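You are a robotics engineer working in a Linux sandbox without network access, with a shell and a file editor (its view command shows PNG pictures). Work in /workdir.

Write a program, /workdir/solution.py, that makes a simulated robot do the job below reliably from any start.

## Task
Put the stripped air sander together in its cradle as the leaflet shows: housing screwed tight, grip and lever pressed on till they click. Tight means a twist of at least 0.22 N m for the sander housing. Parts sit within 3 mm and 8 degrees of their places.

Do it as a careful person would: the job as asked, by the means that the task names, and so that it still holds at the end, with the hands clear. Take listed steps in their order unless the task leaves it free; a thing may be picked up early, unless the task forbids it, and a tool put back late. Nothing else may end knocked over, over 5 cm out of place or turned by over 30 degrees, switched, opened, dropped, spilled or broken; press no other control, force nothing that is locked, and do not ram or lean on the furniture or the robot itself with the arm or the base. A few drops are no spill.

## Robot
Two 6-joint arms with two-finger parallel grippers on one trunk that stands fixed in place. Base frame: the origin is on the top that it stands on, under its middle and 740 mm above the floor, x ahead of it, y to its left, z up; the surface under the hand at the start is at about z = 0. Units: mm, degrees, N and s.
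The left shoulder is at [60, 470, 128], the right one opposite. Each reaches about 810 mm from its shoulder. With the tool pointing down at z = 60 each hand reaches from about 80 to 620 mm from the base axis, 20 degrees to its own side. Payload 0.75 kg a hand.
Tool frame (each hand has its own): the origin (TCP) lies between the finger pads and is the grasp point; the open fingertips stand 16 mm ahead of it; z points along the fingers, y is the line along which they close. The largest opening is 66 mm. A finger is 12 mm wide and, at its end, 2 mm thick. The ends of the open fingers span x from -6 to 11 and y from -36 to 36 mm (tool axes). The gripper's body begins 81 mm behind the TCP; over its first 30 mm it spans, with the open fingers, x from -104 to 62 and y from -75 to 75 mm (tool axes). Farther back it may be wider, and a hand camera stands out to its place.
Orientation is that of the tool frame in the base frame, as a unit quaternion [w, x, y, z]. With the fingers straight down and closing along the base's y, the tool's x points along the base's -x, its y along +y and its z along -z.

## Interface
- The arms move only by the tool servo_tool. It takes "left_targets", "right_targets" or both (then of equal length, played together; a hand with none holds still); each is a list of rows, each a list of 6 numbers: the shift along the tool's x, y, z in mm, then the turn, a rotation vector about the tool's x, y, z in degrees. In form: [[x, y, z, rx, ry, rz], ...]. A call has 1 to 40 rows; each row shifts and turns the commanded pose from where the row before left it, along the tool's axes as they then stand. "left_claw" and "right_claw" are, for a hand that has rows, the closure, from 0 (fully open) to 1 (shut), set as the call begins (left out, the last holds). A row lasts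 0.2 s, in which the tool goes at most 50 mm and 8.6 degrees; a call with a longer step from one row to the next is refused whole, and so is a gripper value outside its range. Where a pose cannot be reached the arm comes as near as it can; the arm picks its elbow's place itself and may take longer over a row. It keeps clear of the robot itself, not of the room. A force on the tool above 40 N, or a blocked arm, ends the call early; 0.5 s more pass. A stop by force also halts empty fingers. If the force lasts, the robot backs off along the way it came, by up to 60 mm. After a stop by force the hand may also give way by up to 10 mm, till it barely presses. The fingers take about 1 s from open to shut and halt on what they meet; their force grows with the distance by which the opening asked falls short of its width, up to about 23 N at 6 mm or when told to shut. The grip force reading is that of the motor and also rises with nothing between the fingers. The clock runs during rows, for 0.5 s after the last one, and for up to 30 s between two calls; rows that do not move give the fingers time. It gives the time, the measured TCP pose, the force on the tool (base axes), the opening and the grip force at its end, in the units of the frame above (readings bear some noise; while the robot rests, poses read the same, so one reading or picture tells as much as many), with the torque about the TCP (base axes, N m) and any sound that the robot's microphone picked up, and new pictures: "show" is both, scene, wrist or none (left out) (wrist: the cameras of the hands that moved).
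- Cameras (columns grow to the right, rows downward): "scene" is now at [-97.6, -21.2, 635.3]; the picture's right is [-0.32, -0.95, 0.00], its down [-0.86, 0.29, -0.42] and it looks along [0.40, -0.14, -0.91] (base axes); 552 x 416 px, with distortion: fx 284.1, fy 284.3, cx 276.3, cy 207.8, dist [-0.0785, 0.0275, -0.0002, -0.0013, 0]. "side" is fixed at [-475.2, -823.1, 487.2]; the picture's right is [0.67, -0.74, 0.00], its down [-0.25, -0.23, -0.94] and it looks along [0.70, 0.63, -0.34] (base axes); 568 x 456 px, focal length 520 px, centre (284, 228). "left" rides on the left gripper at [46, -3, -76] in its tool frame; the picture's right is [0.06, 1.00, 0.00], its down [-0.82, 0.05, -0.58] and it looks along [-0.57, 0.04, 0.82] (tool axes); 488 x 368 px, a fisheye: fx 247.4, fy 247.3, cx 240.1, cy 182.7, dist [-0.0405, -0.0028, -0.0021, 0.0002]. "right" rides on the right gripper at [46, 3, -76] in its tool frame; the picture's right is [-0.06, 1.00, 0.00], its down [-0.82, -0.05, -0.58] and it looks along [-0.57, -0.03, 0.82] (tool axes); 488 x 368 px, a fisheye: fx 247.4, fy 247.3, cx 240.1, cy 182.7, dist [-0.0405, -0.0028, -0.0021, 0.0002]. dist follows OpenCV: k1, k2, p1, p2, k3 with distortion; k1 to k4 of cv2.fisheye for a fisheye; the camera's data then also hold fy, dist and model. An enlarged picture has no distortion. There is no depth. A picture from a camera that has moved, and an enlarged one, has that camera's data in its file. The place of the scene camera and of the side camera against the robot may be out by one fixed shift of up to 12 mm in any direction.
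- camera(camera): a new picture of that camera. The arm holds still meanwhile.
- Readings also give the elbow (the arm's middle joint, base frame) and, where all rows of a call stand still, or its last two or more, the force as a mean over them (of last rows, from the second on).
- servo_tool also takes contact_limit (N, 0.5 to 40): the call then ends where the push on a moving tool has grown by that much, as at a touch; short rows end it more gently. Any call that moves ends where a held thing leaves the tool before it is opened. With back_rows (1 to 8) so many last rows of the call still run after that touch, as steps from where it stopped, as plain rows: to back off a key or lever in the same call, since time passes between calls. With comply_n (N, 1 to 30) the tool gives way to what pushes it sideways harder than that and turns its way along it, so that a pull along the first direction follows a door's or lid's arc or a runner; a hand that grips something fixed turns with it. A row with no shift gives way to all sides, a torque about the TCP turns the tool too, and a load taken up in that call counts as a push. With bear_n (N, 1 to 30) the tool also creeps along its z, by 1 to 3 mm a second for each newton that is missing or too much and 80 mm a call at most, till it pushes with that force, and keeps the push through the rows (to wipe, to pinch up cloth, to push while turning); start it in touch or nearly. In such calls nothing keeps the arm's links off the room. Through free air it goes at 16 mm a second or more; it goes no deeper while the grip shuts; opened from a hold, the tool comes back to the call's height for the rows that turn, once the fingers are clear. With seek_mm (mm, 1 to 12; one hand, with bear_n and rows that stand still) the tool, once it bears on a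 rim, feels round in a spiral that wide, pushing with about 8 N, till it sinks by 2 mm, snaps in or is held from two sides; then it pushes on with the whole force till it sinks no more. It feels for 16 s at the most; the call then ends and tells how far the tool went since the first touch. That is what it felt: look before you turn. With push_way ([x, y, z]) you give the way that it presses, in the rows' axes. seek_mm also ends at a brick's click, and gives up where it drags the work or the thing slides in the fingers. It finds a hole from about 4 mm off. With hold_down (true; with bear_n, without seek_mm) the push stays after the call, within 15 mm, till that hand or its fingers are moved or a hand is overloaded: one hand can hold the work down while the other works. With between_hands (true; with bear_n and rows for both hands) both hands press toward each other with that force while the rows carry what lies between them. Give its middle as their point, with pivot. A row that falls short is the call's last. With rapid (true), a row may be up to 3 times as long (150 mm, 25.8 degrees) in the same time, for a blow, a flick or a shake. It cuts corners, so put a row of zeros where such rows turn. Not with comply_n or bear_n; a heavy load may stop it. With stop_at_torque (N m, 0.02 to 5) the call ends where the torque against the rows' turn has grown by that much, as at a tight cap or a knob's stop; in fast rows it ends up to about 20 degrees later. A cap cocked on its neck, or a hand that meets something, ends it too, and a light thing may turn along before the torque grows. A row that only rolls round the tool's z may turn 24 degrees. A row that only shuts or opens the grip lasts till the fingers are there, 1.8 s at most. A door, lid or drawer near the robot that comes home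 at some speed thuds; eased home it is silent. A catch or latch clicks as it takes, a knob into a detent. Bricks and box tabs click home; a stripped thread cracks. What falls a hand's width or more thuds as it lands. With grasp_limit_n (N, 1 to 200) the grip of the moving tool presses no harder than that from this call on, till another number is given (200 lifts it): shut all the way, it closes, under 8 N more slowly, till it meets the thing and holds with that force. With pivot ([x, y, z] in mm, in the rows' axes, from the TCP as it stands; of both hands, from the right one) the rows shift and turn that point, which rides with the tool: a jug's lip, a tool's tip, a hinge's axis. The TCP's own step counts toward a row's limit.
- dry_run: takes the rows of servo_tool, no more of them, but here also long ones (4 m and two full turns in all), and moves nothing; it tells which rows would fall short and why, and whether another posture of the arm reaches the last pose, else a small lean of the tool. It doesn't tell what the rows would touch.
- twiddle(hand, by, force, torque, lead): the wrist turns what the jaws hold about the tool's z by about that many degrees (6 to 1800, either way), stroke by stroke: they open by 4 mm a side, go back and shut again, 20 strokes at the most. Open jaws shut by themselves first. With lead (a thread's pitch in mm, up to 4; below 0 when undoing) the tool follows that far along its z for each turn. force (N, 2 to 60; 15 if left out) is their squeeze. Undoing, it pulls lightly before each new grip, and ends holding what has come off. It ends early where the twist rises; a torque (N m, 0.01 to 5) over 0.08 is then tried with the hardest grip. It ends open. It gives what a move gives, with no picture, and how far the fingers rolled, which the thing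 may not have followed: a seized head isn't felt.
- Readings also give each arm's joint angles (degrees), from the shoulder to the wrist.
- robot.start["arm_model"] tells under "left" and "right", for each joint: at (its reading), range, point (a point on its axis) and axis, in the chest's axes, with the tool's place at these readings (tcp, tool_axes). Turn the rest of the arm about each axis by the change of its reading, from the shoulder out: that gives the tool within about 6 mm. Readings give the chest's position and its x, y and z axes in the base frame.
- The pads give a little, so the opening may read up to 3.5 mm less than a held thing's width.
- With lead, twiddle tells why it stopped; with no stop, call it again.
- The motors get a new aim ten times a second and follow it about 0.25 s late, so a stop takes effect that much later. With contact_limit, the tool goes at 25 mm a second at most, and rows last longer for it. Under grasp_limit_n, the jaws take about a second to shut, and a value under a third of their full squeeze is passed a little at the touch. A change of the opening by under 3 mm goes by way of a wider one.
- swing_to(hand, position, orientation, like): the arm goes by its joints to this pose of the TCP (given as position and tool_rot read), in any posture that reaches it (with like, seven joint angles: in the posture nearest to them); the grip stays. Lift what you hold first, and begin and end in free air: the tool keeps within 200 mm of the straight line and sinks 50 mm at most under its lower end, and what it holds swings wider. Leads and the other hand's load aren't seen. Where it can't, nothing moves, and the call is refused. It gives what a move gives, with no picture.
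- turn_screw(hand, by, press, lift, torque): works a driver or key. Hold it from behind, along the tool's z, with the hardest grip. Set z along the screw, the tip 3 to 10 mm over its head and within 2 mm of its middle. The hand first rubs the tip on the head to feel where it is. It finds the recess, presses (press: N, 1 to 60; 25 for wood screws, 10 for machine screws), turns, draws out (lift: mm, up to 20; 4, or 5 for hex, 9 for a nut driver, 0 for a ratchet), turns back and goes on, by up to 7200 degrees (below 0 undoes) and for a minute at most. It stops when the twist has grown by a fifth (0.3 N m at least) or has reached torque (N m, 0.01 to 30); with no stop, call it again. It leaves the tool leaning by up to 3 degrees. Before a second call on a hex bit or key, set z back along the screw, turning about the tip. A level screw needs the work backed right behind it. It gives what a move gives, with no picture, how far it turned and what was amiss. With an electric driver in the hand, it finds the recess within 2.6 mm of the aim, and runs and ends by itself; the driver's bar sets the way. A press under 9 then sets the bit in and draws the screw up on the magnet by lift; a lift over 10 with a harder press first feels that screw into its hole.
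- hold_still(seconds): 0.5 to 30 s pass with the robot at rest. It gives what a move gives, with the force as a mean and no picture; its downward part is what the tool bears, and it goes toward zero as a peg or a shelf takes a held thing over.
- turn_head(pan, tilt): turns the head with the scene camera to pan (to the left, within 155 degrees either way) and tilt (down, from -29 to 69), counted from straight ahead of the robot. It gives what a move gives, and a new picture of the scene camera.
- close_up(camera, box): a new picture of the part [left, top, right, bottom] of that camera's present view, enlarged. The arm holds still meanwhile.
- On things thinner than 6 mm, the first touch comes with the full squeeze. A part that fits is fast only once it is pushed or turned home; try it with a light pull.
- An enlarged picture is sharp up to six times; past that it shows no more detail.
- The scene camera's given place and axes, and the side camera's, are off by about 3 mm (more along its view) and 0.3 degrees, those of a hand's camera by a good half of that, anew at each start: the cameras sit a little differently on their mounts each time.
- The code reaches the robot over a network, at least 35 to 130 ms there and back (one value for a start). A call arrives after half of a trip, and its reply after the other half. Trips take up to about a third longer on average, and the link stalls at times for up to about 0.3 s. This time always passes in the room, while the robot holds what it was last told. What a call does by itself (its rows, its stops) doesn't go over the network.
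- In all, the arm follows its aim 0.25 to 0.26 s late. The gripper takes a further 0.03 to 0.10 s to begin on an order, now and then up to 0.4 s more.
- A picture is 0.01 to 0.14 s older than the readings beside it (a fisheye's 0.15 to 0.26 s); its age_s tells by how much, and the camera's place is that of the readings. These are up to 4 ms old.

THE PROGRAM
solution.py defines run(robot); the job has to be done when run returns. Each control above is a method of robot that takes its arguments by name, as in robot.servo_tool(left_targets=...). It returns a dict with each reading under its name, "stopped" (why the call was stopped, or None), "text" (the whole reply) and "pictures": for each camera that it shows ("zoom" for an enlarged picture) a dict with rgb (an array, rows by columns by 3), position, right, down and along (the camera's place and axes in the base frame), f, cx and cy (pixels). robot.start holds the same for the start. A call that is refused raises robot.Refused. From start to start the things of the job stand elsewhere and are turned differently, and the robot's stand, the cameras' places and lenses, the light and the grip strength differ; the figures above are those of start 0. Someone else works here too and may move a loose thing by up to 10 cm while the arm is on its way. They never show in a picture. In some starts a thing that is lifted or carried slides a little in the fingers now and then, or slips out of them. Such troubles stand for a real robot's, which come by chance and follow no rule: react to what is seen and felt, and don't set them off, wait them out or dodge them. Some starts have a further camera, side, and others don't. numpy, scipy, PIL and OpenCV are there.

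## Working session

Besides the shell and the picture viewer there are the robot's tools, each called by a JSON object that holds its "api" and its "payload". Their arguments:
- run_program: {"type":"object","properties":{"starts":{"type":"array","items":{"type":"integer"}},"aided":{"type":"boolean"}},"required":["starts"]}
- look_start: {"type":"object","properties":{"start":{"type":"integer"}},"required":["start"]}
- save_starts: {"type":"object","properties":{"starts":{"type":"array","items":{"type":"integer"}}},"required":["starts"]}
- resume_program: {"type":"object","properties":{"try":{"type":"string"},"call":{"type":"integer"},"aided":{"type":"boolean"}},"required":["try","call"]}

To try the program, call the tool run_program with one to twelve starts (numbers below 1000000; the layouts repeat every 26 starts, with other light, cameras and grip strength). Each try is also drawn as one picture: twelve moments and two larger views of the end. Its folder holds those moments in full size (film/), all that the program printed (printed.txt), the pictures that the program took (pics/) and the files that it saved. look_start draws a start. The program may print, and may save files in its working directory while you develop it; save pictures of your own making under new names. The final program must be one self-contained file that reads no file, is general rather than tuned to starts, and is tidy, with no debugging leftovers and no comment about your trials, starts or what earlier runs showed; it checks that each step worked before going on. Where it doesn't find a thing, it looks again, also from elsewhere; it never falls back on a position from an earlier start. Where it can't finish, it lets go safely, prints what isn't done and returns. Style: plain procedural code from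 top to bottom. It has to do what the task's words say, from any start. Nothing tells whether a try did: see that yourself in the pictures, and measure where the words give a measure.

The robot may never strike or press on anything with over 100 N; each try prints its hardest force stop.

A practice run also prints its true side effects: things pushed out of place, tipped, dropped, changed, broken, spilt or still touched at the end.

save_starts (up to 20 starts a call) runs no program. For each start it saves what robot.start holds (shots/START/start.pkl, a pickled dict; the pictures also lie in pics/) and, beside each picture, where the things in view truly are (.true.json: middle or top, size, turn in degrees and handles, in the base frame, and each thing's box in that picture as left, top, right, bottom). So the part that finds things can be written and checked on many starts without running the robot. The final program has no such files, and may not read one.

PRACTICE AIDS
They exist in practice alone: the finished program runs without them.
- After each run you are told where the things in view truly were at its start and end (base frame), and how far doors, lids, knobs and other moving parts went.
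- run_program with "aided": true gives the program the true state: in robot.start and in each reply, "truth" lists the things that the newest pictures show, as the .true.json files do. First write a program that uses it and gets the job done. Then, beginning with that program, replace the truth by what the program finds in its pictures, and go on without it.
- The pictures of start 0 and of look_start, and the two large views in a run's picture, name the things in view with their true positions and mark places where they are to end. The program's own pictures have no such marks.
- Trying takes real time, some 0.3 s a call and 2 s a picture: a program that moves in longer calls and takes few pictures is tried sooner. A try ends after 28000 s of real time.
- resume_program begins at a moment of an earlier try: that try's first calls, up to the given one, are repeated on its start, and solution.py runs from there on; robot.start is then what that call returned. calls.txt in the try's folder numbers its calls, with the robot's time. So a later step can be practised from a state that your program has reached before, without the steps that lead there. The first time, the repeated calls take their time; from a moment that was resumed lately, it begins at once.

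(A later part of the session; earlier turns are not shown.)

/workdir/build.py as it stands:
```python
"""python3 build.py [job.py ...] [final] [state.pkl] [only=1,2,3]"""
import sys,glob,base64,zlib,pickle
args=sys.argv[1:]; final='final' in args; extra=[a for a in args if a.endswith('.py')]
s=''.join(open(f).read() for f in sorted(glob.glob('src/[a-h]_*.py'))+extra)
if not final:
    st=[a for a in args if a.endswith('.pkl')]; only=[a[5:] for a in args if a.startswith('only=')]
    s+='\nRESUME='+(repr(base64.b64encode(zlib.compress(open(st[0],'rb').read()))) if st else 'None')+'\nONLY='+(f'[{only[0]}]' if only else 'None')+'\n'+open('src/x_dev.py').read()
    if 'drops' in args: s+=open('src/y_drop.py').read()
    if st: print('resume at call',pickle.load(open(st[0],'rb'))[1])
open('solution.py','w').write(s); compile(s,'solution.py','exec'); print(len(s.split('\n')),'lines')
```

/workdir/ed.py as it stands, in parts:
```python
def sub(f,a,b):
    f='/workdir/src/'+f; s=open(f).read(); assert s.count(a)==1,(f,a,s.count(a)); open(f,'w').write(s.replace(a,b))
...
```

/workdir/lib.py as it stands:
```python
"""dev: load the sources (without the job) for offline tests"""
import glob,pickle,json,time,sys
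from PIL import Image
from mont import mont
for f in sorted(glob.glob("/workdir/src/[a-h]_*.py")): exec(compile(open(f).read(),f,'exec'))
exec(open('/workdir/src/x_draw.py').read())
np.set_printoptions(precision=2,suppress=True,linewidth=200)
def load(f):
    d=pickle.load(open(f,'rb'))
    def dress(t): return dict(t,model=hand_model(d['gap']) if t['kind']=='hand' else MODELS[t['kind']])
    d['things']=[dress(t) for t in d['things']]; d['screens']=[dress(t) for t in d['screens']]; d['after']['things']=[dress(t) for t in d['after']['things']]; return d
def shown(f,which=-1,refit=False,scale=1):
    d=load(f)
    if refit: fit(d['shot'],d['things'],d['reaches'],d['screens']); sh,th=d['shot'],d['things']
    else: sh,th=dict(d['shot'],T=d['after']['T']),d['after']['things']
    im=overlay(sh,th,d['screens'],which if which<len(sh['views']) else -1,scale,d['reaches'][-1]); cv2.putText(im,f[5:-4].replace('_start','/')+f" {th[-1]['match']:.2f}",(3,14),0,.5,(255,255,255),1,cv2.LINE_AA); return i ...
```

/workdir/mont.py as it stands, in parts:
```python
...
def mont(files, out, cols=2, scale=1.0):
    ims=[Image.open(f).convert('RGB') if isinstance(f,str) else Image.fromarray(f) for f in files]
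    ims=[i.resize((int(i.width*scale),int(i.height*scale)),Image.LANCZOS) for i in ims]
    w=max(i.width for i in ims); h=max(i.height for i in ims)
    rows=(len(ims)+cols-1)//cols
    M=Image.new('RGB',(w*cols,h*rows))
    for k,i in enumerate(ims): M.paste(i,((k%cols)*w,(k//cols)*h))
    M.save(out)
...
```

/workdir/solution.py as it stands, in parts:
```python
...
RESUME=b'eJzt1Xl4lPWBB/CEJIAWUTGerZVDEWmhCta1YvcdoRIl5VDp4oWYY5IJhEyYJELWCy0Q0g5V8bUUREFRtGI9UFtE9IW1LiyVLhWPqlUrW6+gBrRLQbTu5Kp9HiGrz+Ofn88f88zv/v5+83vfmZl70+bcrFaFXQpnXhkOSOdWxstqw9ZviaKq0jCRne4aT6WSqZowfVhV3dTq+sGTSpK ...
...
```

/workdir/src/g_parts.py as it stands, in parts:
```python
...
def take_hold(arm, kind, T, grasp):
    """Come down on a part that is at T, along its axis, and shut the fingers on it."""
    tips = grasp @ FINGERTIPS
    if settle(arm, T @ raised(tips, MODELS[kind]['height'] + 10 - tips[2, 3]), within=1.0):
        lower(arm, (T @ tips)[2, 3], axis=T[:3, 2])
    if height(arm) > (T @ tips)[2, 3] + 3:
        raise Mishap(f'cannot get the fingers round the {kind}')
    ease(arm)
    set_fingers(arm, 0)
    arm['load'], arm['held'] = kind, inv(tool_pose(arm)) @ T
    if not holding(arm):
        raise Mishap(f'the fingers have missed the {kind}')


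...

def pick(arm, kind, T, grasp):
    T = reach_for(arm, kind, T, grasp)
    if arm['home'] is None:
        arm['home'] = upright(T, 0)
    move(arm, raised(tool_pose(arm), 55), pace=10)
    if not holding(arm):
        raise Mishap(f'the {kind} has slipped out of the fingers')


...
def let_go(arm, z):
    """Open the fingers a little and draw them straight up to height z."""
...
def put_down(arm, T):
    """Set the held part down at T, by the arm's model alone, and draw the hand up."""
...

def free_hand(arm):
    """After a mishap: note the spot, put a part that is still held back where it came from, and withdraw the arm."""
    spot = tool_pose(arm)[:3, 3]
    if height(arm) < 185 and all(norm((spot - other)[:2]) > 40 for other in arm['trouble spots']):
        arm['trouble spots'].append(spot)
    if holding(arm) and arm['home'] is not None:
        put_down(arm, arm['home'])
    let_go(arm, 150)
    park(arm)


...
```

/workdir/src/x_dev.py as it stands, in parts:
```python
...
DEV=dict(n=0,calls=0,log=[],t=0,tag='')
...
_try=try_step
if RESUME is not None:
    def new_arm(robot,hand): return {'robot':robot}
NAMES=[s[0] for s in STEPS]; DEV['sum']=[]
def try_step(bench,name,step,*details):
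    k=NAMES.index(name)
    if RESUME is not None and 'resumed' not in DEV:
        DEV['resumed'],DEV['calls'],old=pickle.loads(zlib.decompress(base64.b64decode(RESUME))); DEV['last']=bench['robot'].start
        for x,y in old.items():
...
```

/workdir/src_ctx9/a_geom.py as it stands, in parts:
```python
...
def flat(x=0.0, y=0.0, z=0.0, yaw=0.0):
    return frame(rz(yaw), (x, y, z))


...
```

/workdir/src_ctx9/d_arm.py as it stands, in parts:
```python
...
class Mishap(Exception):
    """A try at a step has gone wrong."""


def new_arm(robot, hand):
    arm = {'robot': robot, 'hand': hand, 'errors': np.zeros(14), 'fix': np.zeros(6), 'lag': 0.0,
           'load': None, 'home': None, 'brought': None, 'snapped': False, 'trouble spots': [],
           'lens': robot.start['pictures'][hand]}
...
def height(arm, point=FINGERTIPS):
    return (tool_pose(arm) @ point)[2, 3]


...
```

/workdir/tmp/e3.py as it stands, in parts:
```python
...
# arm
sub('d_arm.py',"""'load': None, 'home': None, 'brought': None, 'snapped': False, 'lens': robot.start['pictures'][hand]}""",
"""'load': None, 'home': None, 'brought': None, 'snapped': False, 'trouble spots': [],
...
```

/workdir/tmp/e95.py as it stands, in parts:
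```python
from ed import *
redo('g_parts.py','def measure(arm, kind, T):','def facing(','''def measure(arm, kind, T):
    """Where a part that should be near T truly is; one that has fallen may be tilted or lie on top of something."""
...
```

View /workdir/tmp/a.png

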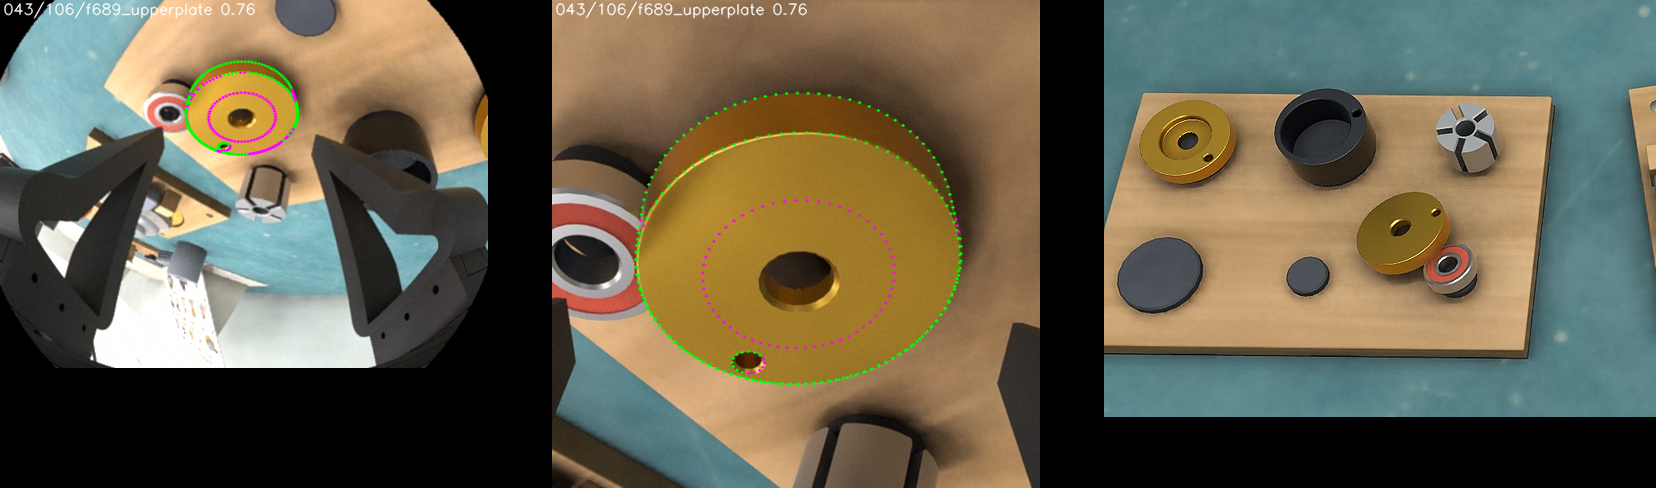

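```bash
cd /workdir && cat > tmp/e96.py <<'E'
from ed import *
sub('d_arm.py','''    """A try at a step has gone wrong."""
''','''    """A try at a step has gone wrong."""


class Blocked(Mishap):
    """Something is in the fingers' way."""
''')
sub('g_parts.py',"raise Mishap(f'cannot get the fingers round the {kind}')","raise Blocked(f'cannot get the fingers round the {kind}')")
sub('g_parts.py','''def free_hand(arm):''','''def retrieve(arm, kind, T, grasp):
    """Pick up a round part that has fallen; if it has to be taken from another side, go by way of its first place."""
    for spin in 0, 60, -60:
        try:
            pick(arm, kind, T, flat(yaw=spin) @ grasp)
        except Blocked:
            let_go(arm, height(arm) + 40)
            continue
        if spin:
            put_down(arm, arm['home'])
            pick(arm, kind, arm['home'], grasp)
        return
    raise Mishap(f'cannot get at the {kind} from any side')


def free_hand(arm):''')
sub('g_parts.py',"""        pick(arm, kind, T, grasp)
        arm['brought'], arm['snapped'] = name, False""","""        (pick if arm['home'] is None or kind == 'lever' else retrieve)(arm, kind, T, grasp)
        arm['brought'], arm['snapped'] = name, False""")
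s=open('src/x_dev.py').read()
s+='''
if RESUME is not None:
    _fh=free_hand
    def free_hand(arm):
        _fh(arm); DEV['frees']=DEV.get('frees',0)+1
        if DEV['frees']>=2: raise RuntimeError('enough')
'''
open('src/x_dev.py','w').write(s)
E
PYTHONPATH=. python3 tmp/e96.py; python3 build.py runs/042_start106/state_2d.pkl only=2
```

```text
resume at call 128
1597 lines
```

{"api": "resume_program", "payload": {"try": "runs/042_start106", "call": 128}}

```text
start 106: the program ran to its end; ended at 517 s after 159 calls; force stops 0; side effects: none; picture: runs/044_start106/film.png
truly, at the start (base frame, mm): ball bearing middle [243.0, 101.0, 22.0], turned -101.0 degrees; ball bearing middle [258.0, 180.0, 22.0], turned -101.0 degrees; bronze end plate middle [273.0, 258.0, 23.0], turned -71.0 degrees; motor cylinder middle [337.0, 165.0, 29.0], turned -76.0 degrees; slotted rotor middle [322.0, 86.0, 29.0], turned -91.0 degrees; bronze end plate middle [352.0, 243.0, 23.0], turned -141.0 degrees; rotor vane middle [210.0, -234.0, 21.0], turned -99.0 degrees; rotor vane middle [205.0, -266.0, 21.0], turned -99.0 degrees; rotor vane middle [201.0, -298.0, 21.0], turned -99.0 degrees; rotor vane middle [196.0, -329.0, 21.0], turned -99.0 degrees; rotor vane middle [191.0, -361.0, 21.0], turned -99.0 degrees; sander housing middle [397.0, -249.0, 32.0], turned -112.0 degrees; palm grip middle [404.0, -448.0, 24.0], turned -78.0 degrees; paddle lever middle [338.0, -461.0, 36.0], turned -78.0 degrees; sander foot middle [270.0, -88.0, 47.0], turned -90.0 degrees; motor parts board middle [297.0, 172.0, 9.0], turned -101.0 degrees
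truly, at the end (base frame, mm): ball bearing middle [243.0, 101.0, 22.0], turned -100.0 degrees; ball bearing middle [269.0, -100.0, 48.0], turned -116.0 degrees; bronze end plate middle [270.0, -100.0, 53.0], turned -91.0 degrees; motor cylinder middle [337.0, 164.0, 29.0], turned -76.0 degrees; slotted rotor middle [322.0, 86.0, 29.0], turned -91.0 degrees; bronze end plate middle [352.0, 243.0, 23.0], turned -141.0 degrees; rotor vane middle [210.0, -234.0, 21.0], turned -99.0 degrees; rotor vane middle [205.0, -266.0, 21.0], turned -99.0 degrees; rotor vane middle [201.0, -298.0, 21.0], turned -99.0 degrees; rotor vane middle [196.0, -329.0, 21.0], turned -99.0 degrees; rotor vane middle [191.0, -361.0, 21.0], turned -99.0 degrees; sander housing middle [397.0, -249.0, 32.0], turned -112.0 degrees; palm grip middle [404.0, -448.0, 24.0], turned -78.0 degrees; paddle lever middle [338.0, -461.0, 36.0], turned -78.0 degrees; lever rest middle [375.0, -454.0, 28.0], turned -78.0 degrees; leaflet middle [583.0, -495.0, 133.0], turned -83.0 degrees
                                                                                                                                                                                                                                                                                                                                                                                                                                                                                                                                                                                                                                                                                                                                                                                                                                                                                                                                                                                                                                                                                                                                                                                                                                                                                                                                                                                    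                                                                                                                                                                                                                                                                                                                                                                                                                                                                                                                                                                                                                                                                                                                                                                                                                                                                                                                                                                                                                                                                                                                                                                                                   
real 566 |
```

```bash
cd /workdir && python3 build.py runs/042_start113/state_4d.pkl only=4; python3 - <<'E'
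from lib import *
mont([np.array(Image.open(f'runs/042_start{s}/drop_{k}.png')) for s,k in [(113,4),(108,4),(107,2),(109,11),(113,11),(111,12),(109,17),(110,13)]],'tmp/a.png',4,.7)
E
python3 -c "
import pickle
for s,k in [(107,2),(109,11),(113,11),(111,12),(110,2)]: print(s,k,pickle.load(open(f'/workdir/runs/042_start{s}/state_{k}d.pkl','rb'))[1])"
```

```text
resume at call 214
1597 lines
107 2 242
109 11 277
113 11 290
111 12 337
110 2 139
```

View /workdir/tmp/a.png

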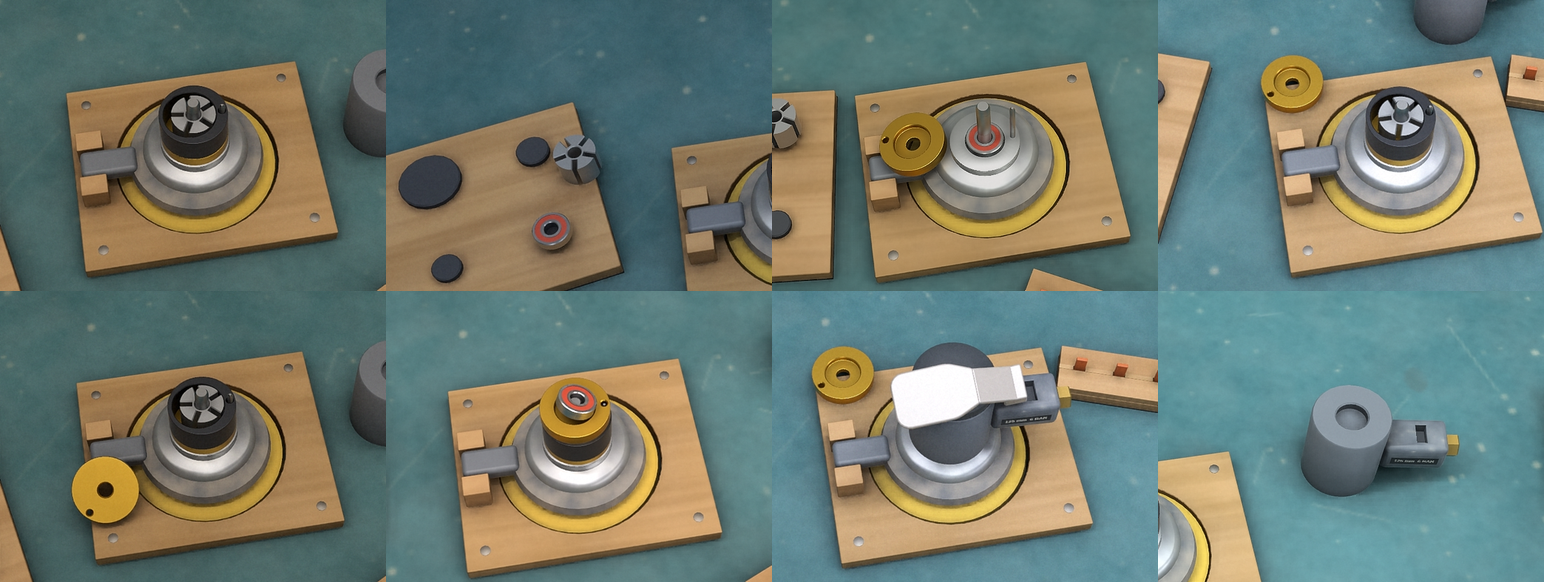

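```bash
cd /workdir && wc -l src/*.py && cat src/h_job.py
```

```text
  122 src/a_geom.py
  174 src/b_models.py
  198 src/c_vision.py
  208 src/d_arm.py
   84 src/e_look.py
   48 src/f_survey.py
  449 src/g_parts.py
  221 src/h_job.py
   20 src/t_cal.py
   15 src/t_dry.py
   16 src/t_dry2.py
   16 src/t_ik.py
   10 src/t_pin.py
   15 src/t_sur.py
   32 src/t_vane.py
   89 src/x_dev.py
    9 src/x_draw.py
   46 src/y_drop.py
 1772 total


# ---------------------------------------------------------------- the job
# Heights are those over the table.  The bench holds both arms and what has been built.

def take_turn(bench, hand):
    """Park the other arm; gives the arm that is to work."""
    park(bench['left' if hand == 'right' else 'right'])
    bench['working'] = hand
    return bench[hand]


def get_bearings(bench, name):
    for hand in SIDE:
        swing(bench[hand], PARKED[hand])
    boards = find_boards(bench['robot'])
    arm = take_turn(bench, 'right')
    arm['places'] = survey(arm, boards, [('rest', 0, 190), ('holder', 0, 170), ('cradle', 100, 170),
                                         ('cradle', 0, 200), ('cradle', -100, 170)])
    arm = take_turn(bench, 'left')
    arm['places'] = survey(arm, boards, [('tray', -60, 170), ('cradle', 0, 200), ('cradle', 20, 150), ('tray', 0, 210)])


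def stack_part(bench, name, kind, seat, entry, depth, floor):
    """Take a motor part from the tray, depth below its top, and put it at its seat on the foot."""
    arm, built = take_turn(bench, 'left'), bench['built']
    T = placed(arm, built, 'foot') @ seat
    tip = T[:3, 3] + (MODELS[kind]['height'] - depth) * UP
    grasp = inv(T) @ tool_at(tip, bearing_from('left', tip), lean_to_reach('left', tip))
    install(arm, built, name, kind, 'foot', seat, grasp, entry, max(T[2, 3] + 0.5, clear_of(floor, grasp)),
            (18, 12, 0), [arm['places'][board][:3, 3] for board in ('tray', 'cradle')])


def prepare_vanes(bench, name):
    """If the holder is too near the shoulder, slide it out a little."""
    arm = take_turn(bench, 'right')
    find_holder(arm)
    T = facing('holder', arm['places']['holder'], bearing_from('right', arm['places']['holder'][:3, 3]))
    travel = min(150 - norm((apply(T, [-64, 0, 0]) - shoulder('right'))[:2]), 34)
    on_cradle = inv(arm['places']['cradle']) @ T
    while travel > 0 and (abs(apply(on_cradle, corners(0, 80 + travel, -20, 20, 0))[:, :2]) < (99, 84)).all(1).any():
        travel -= 2
    if travel > 10:
        drag(arm, 'holder', T, tool_at([0, 0, 7], 0, lean_to_reach('right', T[:3, 3])), travel * T[:3, 0])


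def read_rotor(bench):
    """Look down on the rotor and note its empty slots; True instead if a vane has been left on top of the motor."""
    arm, built = bench['right'], bench['built']
    top = apply(placed(arm, built, 'rotor'), [0, 0, 22])
    move(arm, raised(tool_pose(arm), 10), viewpoint(top, bearing_from('right', top), 0, 60), opening=40)
    shot, _ = sight_work(arm, built, 'rotor', body('cylinder', placed(arm, built, 'cylinder')))
    slots = {angle: placed(arm, built, 'rotor') @ flat(yaw=angle) for angle in SLOTS}
    lands = np.vstack([ring(r, 22, n=90)[5:14] for r in (11, 13, 15)] + [ring(23.7, 22, n=90)[:18]])
    if sum((rust_at(shot, T, lands) > 15).sum() for T in slots.values()) > 3:
        return True
    middle = np.linspace([11, 0, 21], [15, 0, 21], 9)
    bench['empty'] = [angle for angle, T in slots.items() if np.median(rust_at(shot, T, middle)) < 7]
    return False


def stand_vane(arm):
    """Find a fallen vane; gives its pose once it stands.

    One that lies is laid on the housing, taken again with the fingers leaning forward, and put down with them leaning back.
    """
    housing = find(arm, 'housing', (0,))
    vane = find_fallen_vane(arm, housing)
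    kind, middle, ahead = vane['kind'], vane['model']['height'] / 2, bearing_from('right', vane['T'][:3, 3])
    T = facing(kind, vane['T'], ahead)
    if kind == 'vane':
        return T
    lean = lean_to_reach('right', T[:3, 3]) * np.cos(np.radians(yaw_of(T) - ahead))
    stage = flat(*housing[:3, 3] + [-21, 0, 64], -90)
    pick(arm, kind, T, tool_at([0, 0, middle - 1.6], 0, lean))
    put_down(arm, raised(stage, 2.5))
    pick(arm, kind, stage, tool_at([-2, 0, max(middle, 2.3)], 0, 45))
    put_down(arm, stage @ frame(ry(90), (-middle, 0, 14)))
    return stage @ flat(yaw=90 * (kind == 'lying vane'))


def fit_vane(bench, name, remaining):
    """The slot that points back at the arm comes first: its vane is held with the fingers leaning the other way."""
    arm, built = take_turn(bench, 'right'), bench['built']
    stray = arm['brought'] == name and read_rotor(bench)
    if len(bench['empty']) <= remaining:
        return
    rotor = placed(arm, built, 'rotor')
    away, angle = max((abs(wrap(yaw_of(rotor) + a - bearing_from('right', rotor[:3, 3]))), a) for a in bench['empty'])
    way, lean = (1, -15) if away < 146 else (-1, 10)
    seat = flat(yaw=angle) @ flat(12.1 if np.cos(np.radians(angle)) > 0.5 else 12.5, yaw=90 * (1 - way))
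    grasp = tool_at([2 * way, 0, 15.5], 0, lean)
    T = inspect(arm, 'vane', built, 'rotor', seat, grasp) if stray else find_vane(arm)
    if T is None:
        T = stand_vane(arm)
    elif not stray:
        T = facing('vane', T, bearing_from('right', T[:3, 3]))
    pick(arm, 'vane', T, grasp)
    arm['brought'] = name
    insert(arm, built, 'rotor', seat, 79, clear_of(79.5, grasp))
    let_go(arm, 110)
    if read_rotor(bench) or len(bench['empty']) > remaining:
        raise Mishap('the vane is not in its slot')


def housing_grasp(yaw):
    """A grasp with the wrist's axis on the housing's."""
    return tool_at(rz(yaw) @ [-TIP[0], 0, 48], yaw)


def set_housing(bench, name):
    """The thread takes three whole turns, so the housing is set on facing the way that it is to end."""
    arm = take_turn(bench, 'right')
    install(arm, bench['built'], name, 'housing', 'foot', flat(z=44, yaw=-2), housing_grasp(180), 93, 43, (0,))


def sight_housing(arm, built, T, yaw):
    """Measure the housing, which should be near T, with the hand facing yaw; notes its pose and gives it."""
    work = {'foot': built['foot']}
    T = inspect(arm, 'housing', work, 'foot', inv(placed(arm, work, 'foot')) @ T, housing_grasp(yaw - yaw_of(T)))
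    if T is None:
        raise Mishap('cannot make out the housing')
    built.update(work, housing=('housing', inv(arm['places']['cradle']) @ T))
    return T


def tighten_housing(bench, name):
    """Turn the housing, stroke by stroke, till the twist has built up; the wrist's own friction is taken off."""
    arm, built = take_turn(bench, 'right'), bench['built']
    ahead, idle = bearing_from('right', placed(arm, built, 'foot')[:3, 3]), [0.11]
    for _ in range(8):
        T = sight_housing(arm, built, placed(arm, built, 'housing'), ahead + 130)
        take_hold(arm, 'housing', upright(T, 48), housing_grasp(ahead + 130 - yaw_of(T)))
        reply, twists = roll(arm, 135 - arm['q'][5], 8, stop_at_torque=0.15), [0, 0]
        if not reply['stopped']:
            idle.append(reply['right_moment'][2])
        while reply['stopped'] and len(twists) < 13 and min(twists[-2:]) < TWIST + 0.08:
            twists.append(roll(arm, 2.7, 1)['right_moment'][2] - np.median(idle))
        built['housing'] = ('housing', inv(arm['places']['cradle']) @ tool_pose(arm) @ arm['held'])
        let_go(arm, T[2, 3] + 86)
        if max(map(min, zip(twists, twists[1:]))) >= TWIST:
            if sight_housing(arm, built, placed(arm, built, 'foot') @ flat(z=40), ahead)[2, 3] > 41.3:
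                raise Mishap('the housing binds before it is down')
            return
    raise Mishap('the housing does not get tight')


def find_lever(arm):
    """The lever's pose, and the way that a hand has to face beside it."""
    T = find(arm, 'lever', (13,), [arm['places']['rest'][:3, 3]])
    return T, wrap(yaw_of(T) + 90, 180)


def fit_grip(bench, name):
    """The fingers keep clear of the lever beside the grip, and the hand of the leaflet behind it."""
    arm, built = take_turn(bench, 'right'), bench['built']
    housing, (lever, across) = placed(arm, built, 'housing'), find_lever(arm)
    seat = flat(z=58, yaw=bearing_from('right', housing[:3, 3]) - yaw_of(housing))
    install(arm, built, name, 'grip', 'housing', seat, tool_at([1.7, 0, 8], 0), housing[2, 3] + 64, housing[2, 3] + 59.5,
            (14, 12, 0), [lever[:3, 3], housing[:3, 3]], across + np.copysign(30, across))


def prepare_lever(bench, name):
    """If the lever is too near the shoulder, slide its rest out a little by the collar that bore the grip."""
    arm = take_turn(bench, 'right')
    lever, across = find_lever(arm)
    out = (apply(lever, [36, 0, 0]) - shoulder('right')) * [1, 1, 0]
    if norm(out) < 176:
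        collar = facing('collar', find(arm, 'collar', (11.2,), [lever[:3, 3]]), across)
        drag(arm, 'collar', collar, tool_at([0, 0, 2], 0), out / norm(out) * min(188 - norm(out), 36))


def fit_lever(bench, name):
    arm, built = take_turn(bench, 'right'), bench['built']
    housing = placed(arm, built, 'housing')
    install(arm, built, name, 'lever', 'housing', flat(20.7, 0, 38.3), tool_at([36, 0, 12], 180), housing[2, 3] + 45,
            housing[2, 3] + 39.5, (13,), [arm['places']['rest'][:3, 3], housing[:3, 3]])


TWIST = 0.28        # N m; a margin over what the task calls tight
STEPS = [
    ('survey', get_bearings),
    ('lower bearing', stack_part, 'bearing', flat(z=44), 94, 3.5, 46.3),
    ('lower plate', stack_part, 'lower plate', flat(z=48), 94, 9, 48),
    ('cylinder', stack_part, 'cylinder', flat(0.6, 0, 57), 86, 14, 57),
    ('rotor', stack_part, 'rotor', flat(-1, 0, 57), 94, 6, 79),
    ('vane holder', prepare_vanes),
    *((f'vane {number + 1}', fit_vane, 4 - number) for number in range(5)),
    ('upper plate', stack_part, 'upper plate', flat(z=79), 94, 8, 79),
    ('upper bearing', stack_part, 'bearing', flat(z=84), 94, 3.5, 86.5),
    ('housing', set_housing),
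    ('tightening the housing', tighten_housing),
    ('grip', fit_grip),
    ('lever rest', prepare_lever),
    ('lever', fit_lever),
]


def try_step(bench, name, step, *details):
    for _ in range(6):
        try:
            step(bench, name, *details)
            bench[bench['working']].update(home=None, snapped=False)
            return True
        except (Mishap, bench['robot'].Refused) as mishap:
            print(f'{name}: {mishap}')
            free_hand(bench[bench['working']])
    return False


def run(robot):
    bench = {'robot': robot, 'left': new_arm(robot, 'left'), 'right': new_arm(robot, 'right'), 'working': 'right',
             'built': {'foot': ('foot', np.eye(4))}, 'empty': SLOTS}
    for number, step in enumerate(STEPS):
        if not try_step(bench, *step):
            print('Not done: ' + ', '.join(name for name, *_ in STEPS[number:]))
            break
    else:
        print('The sander is assembled.')
    for hand in SIDE:
        park(bench[hand])
```

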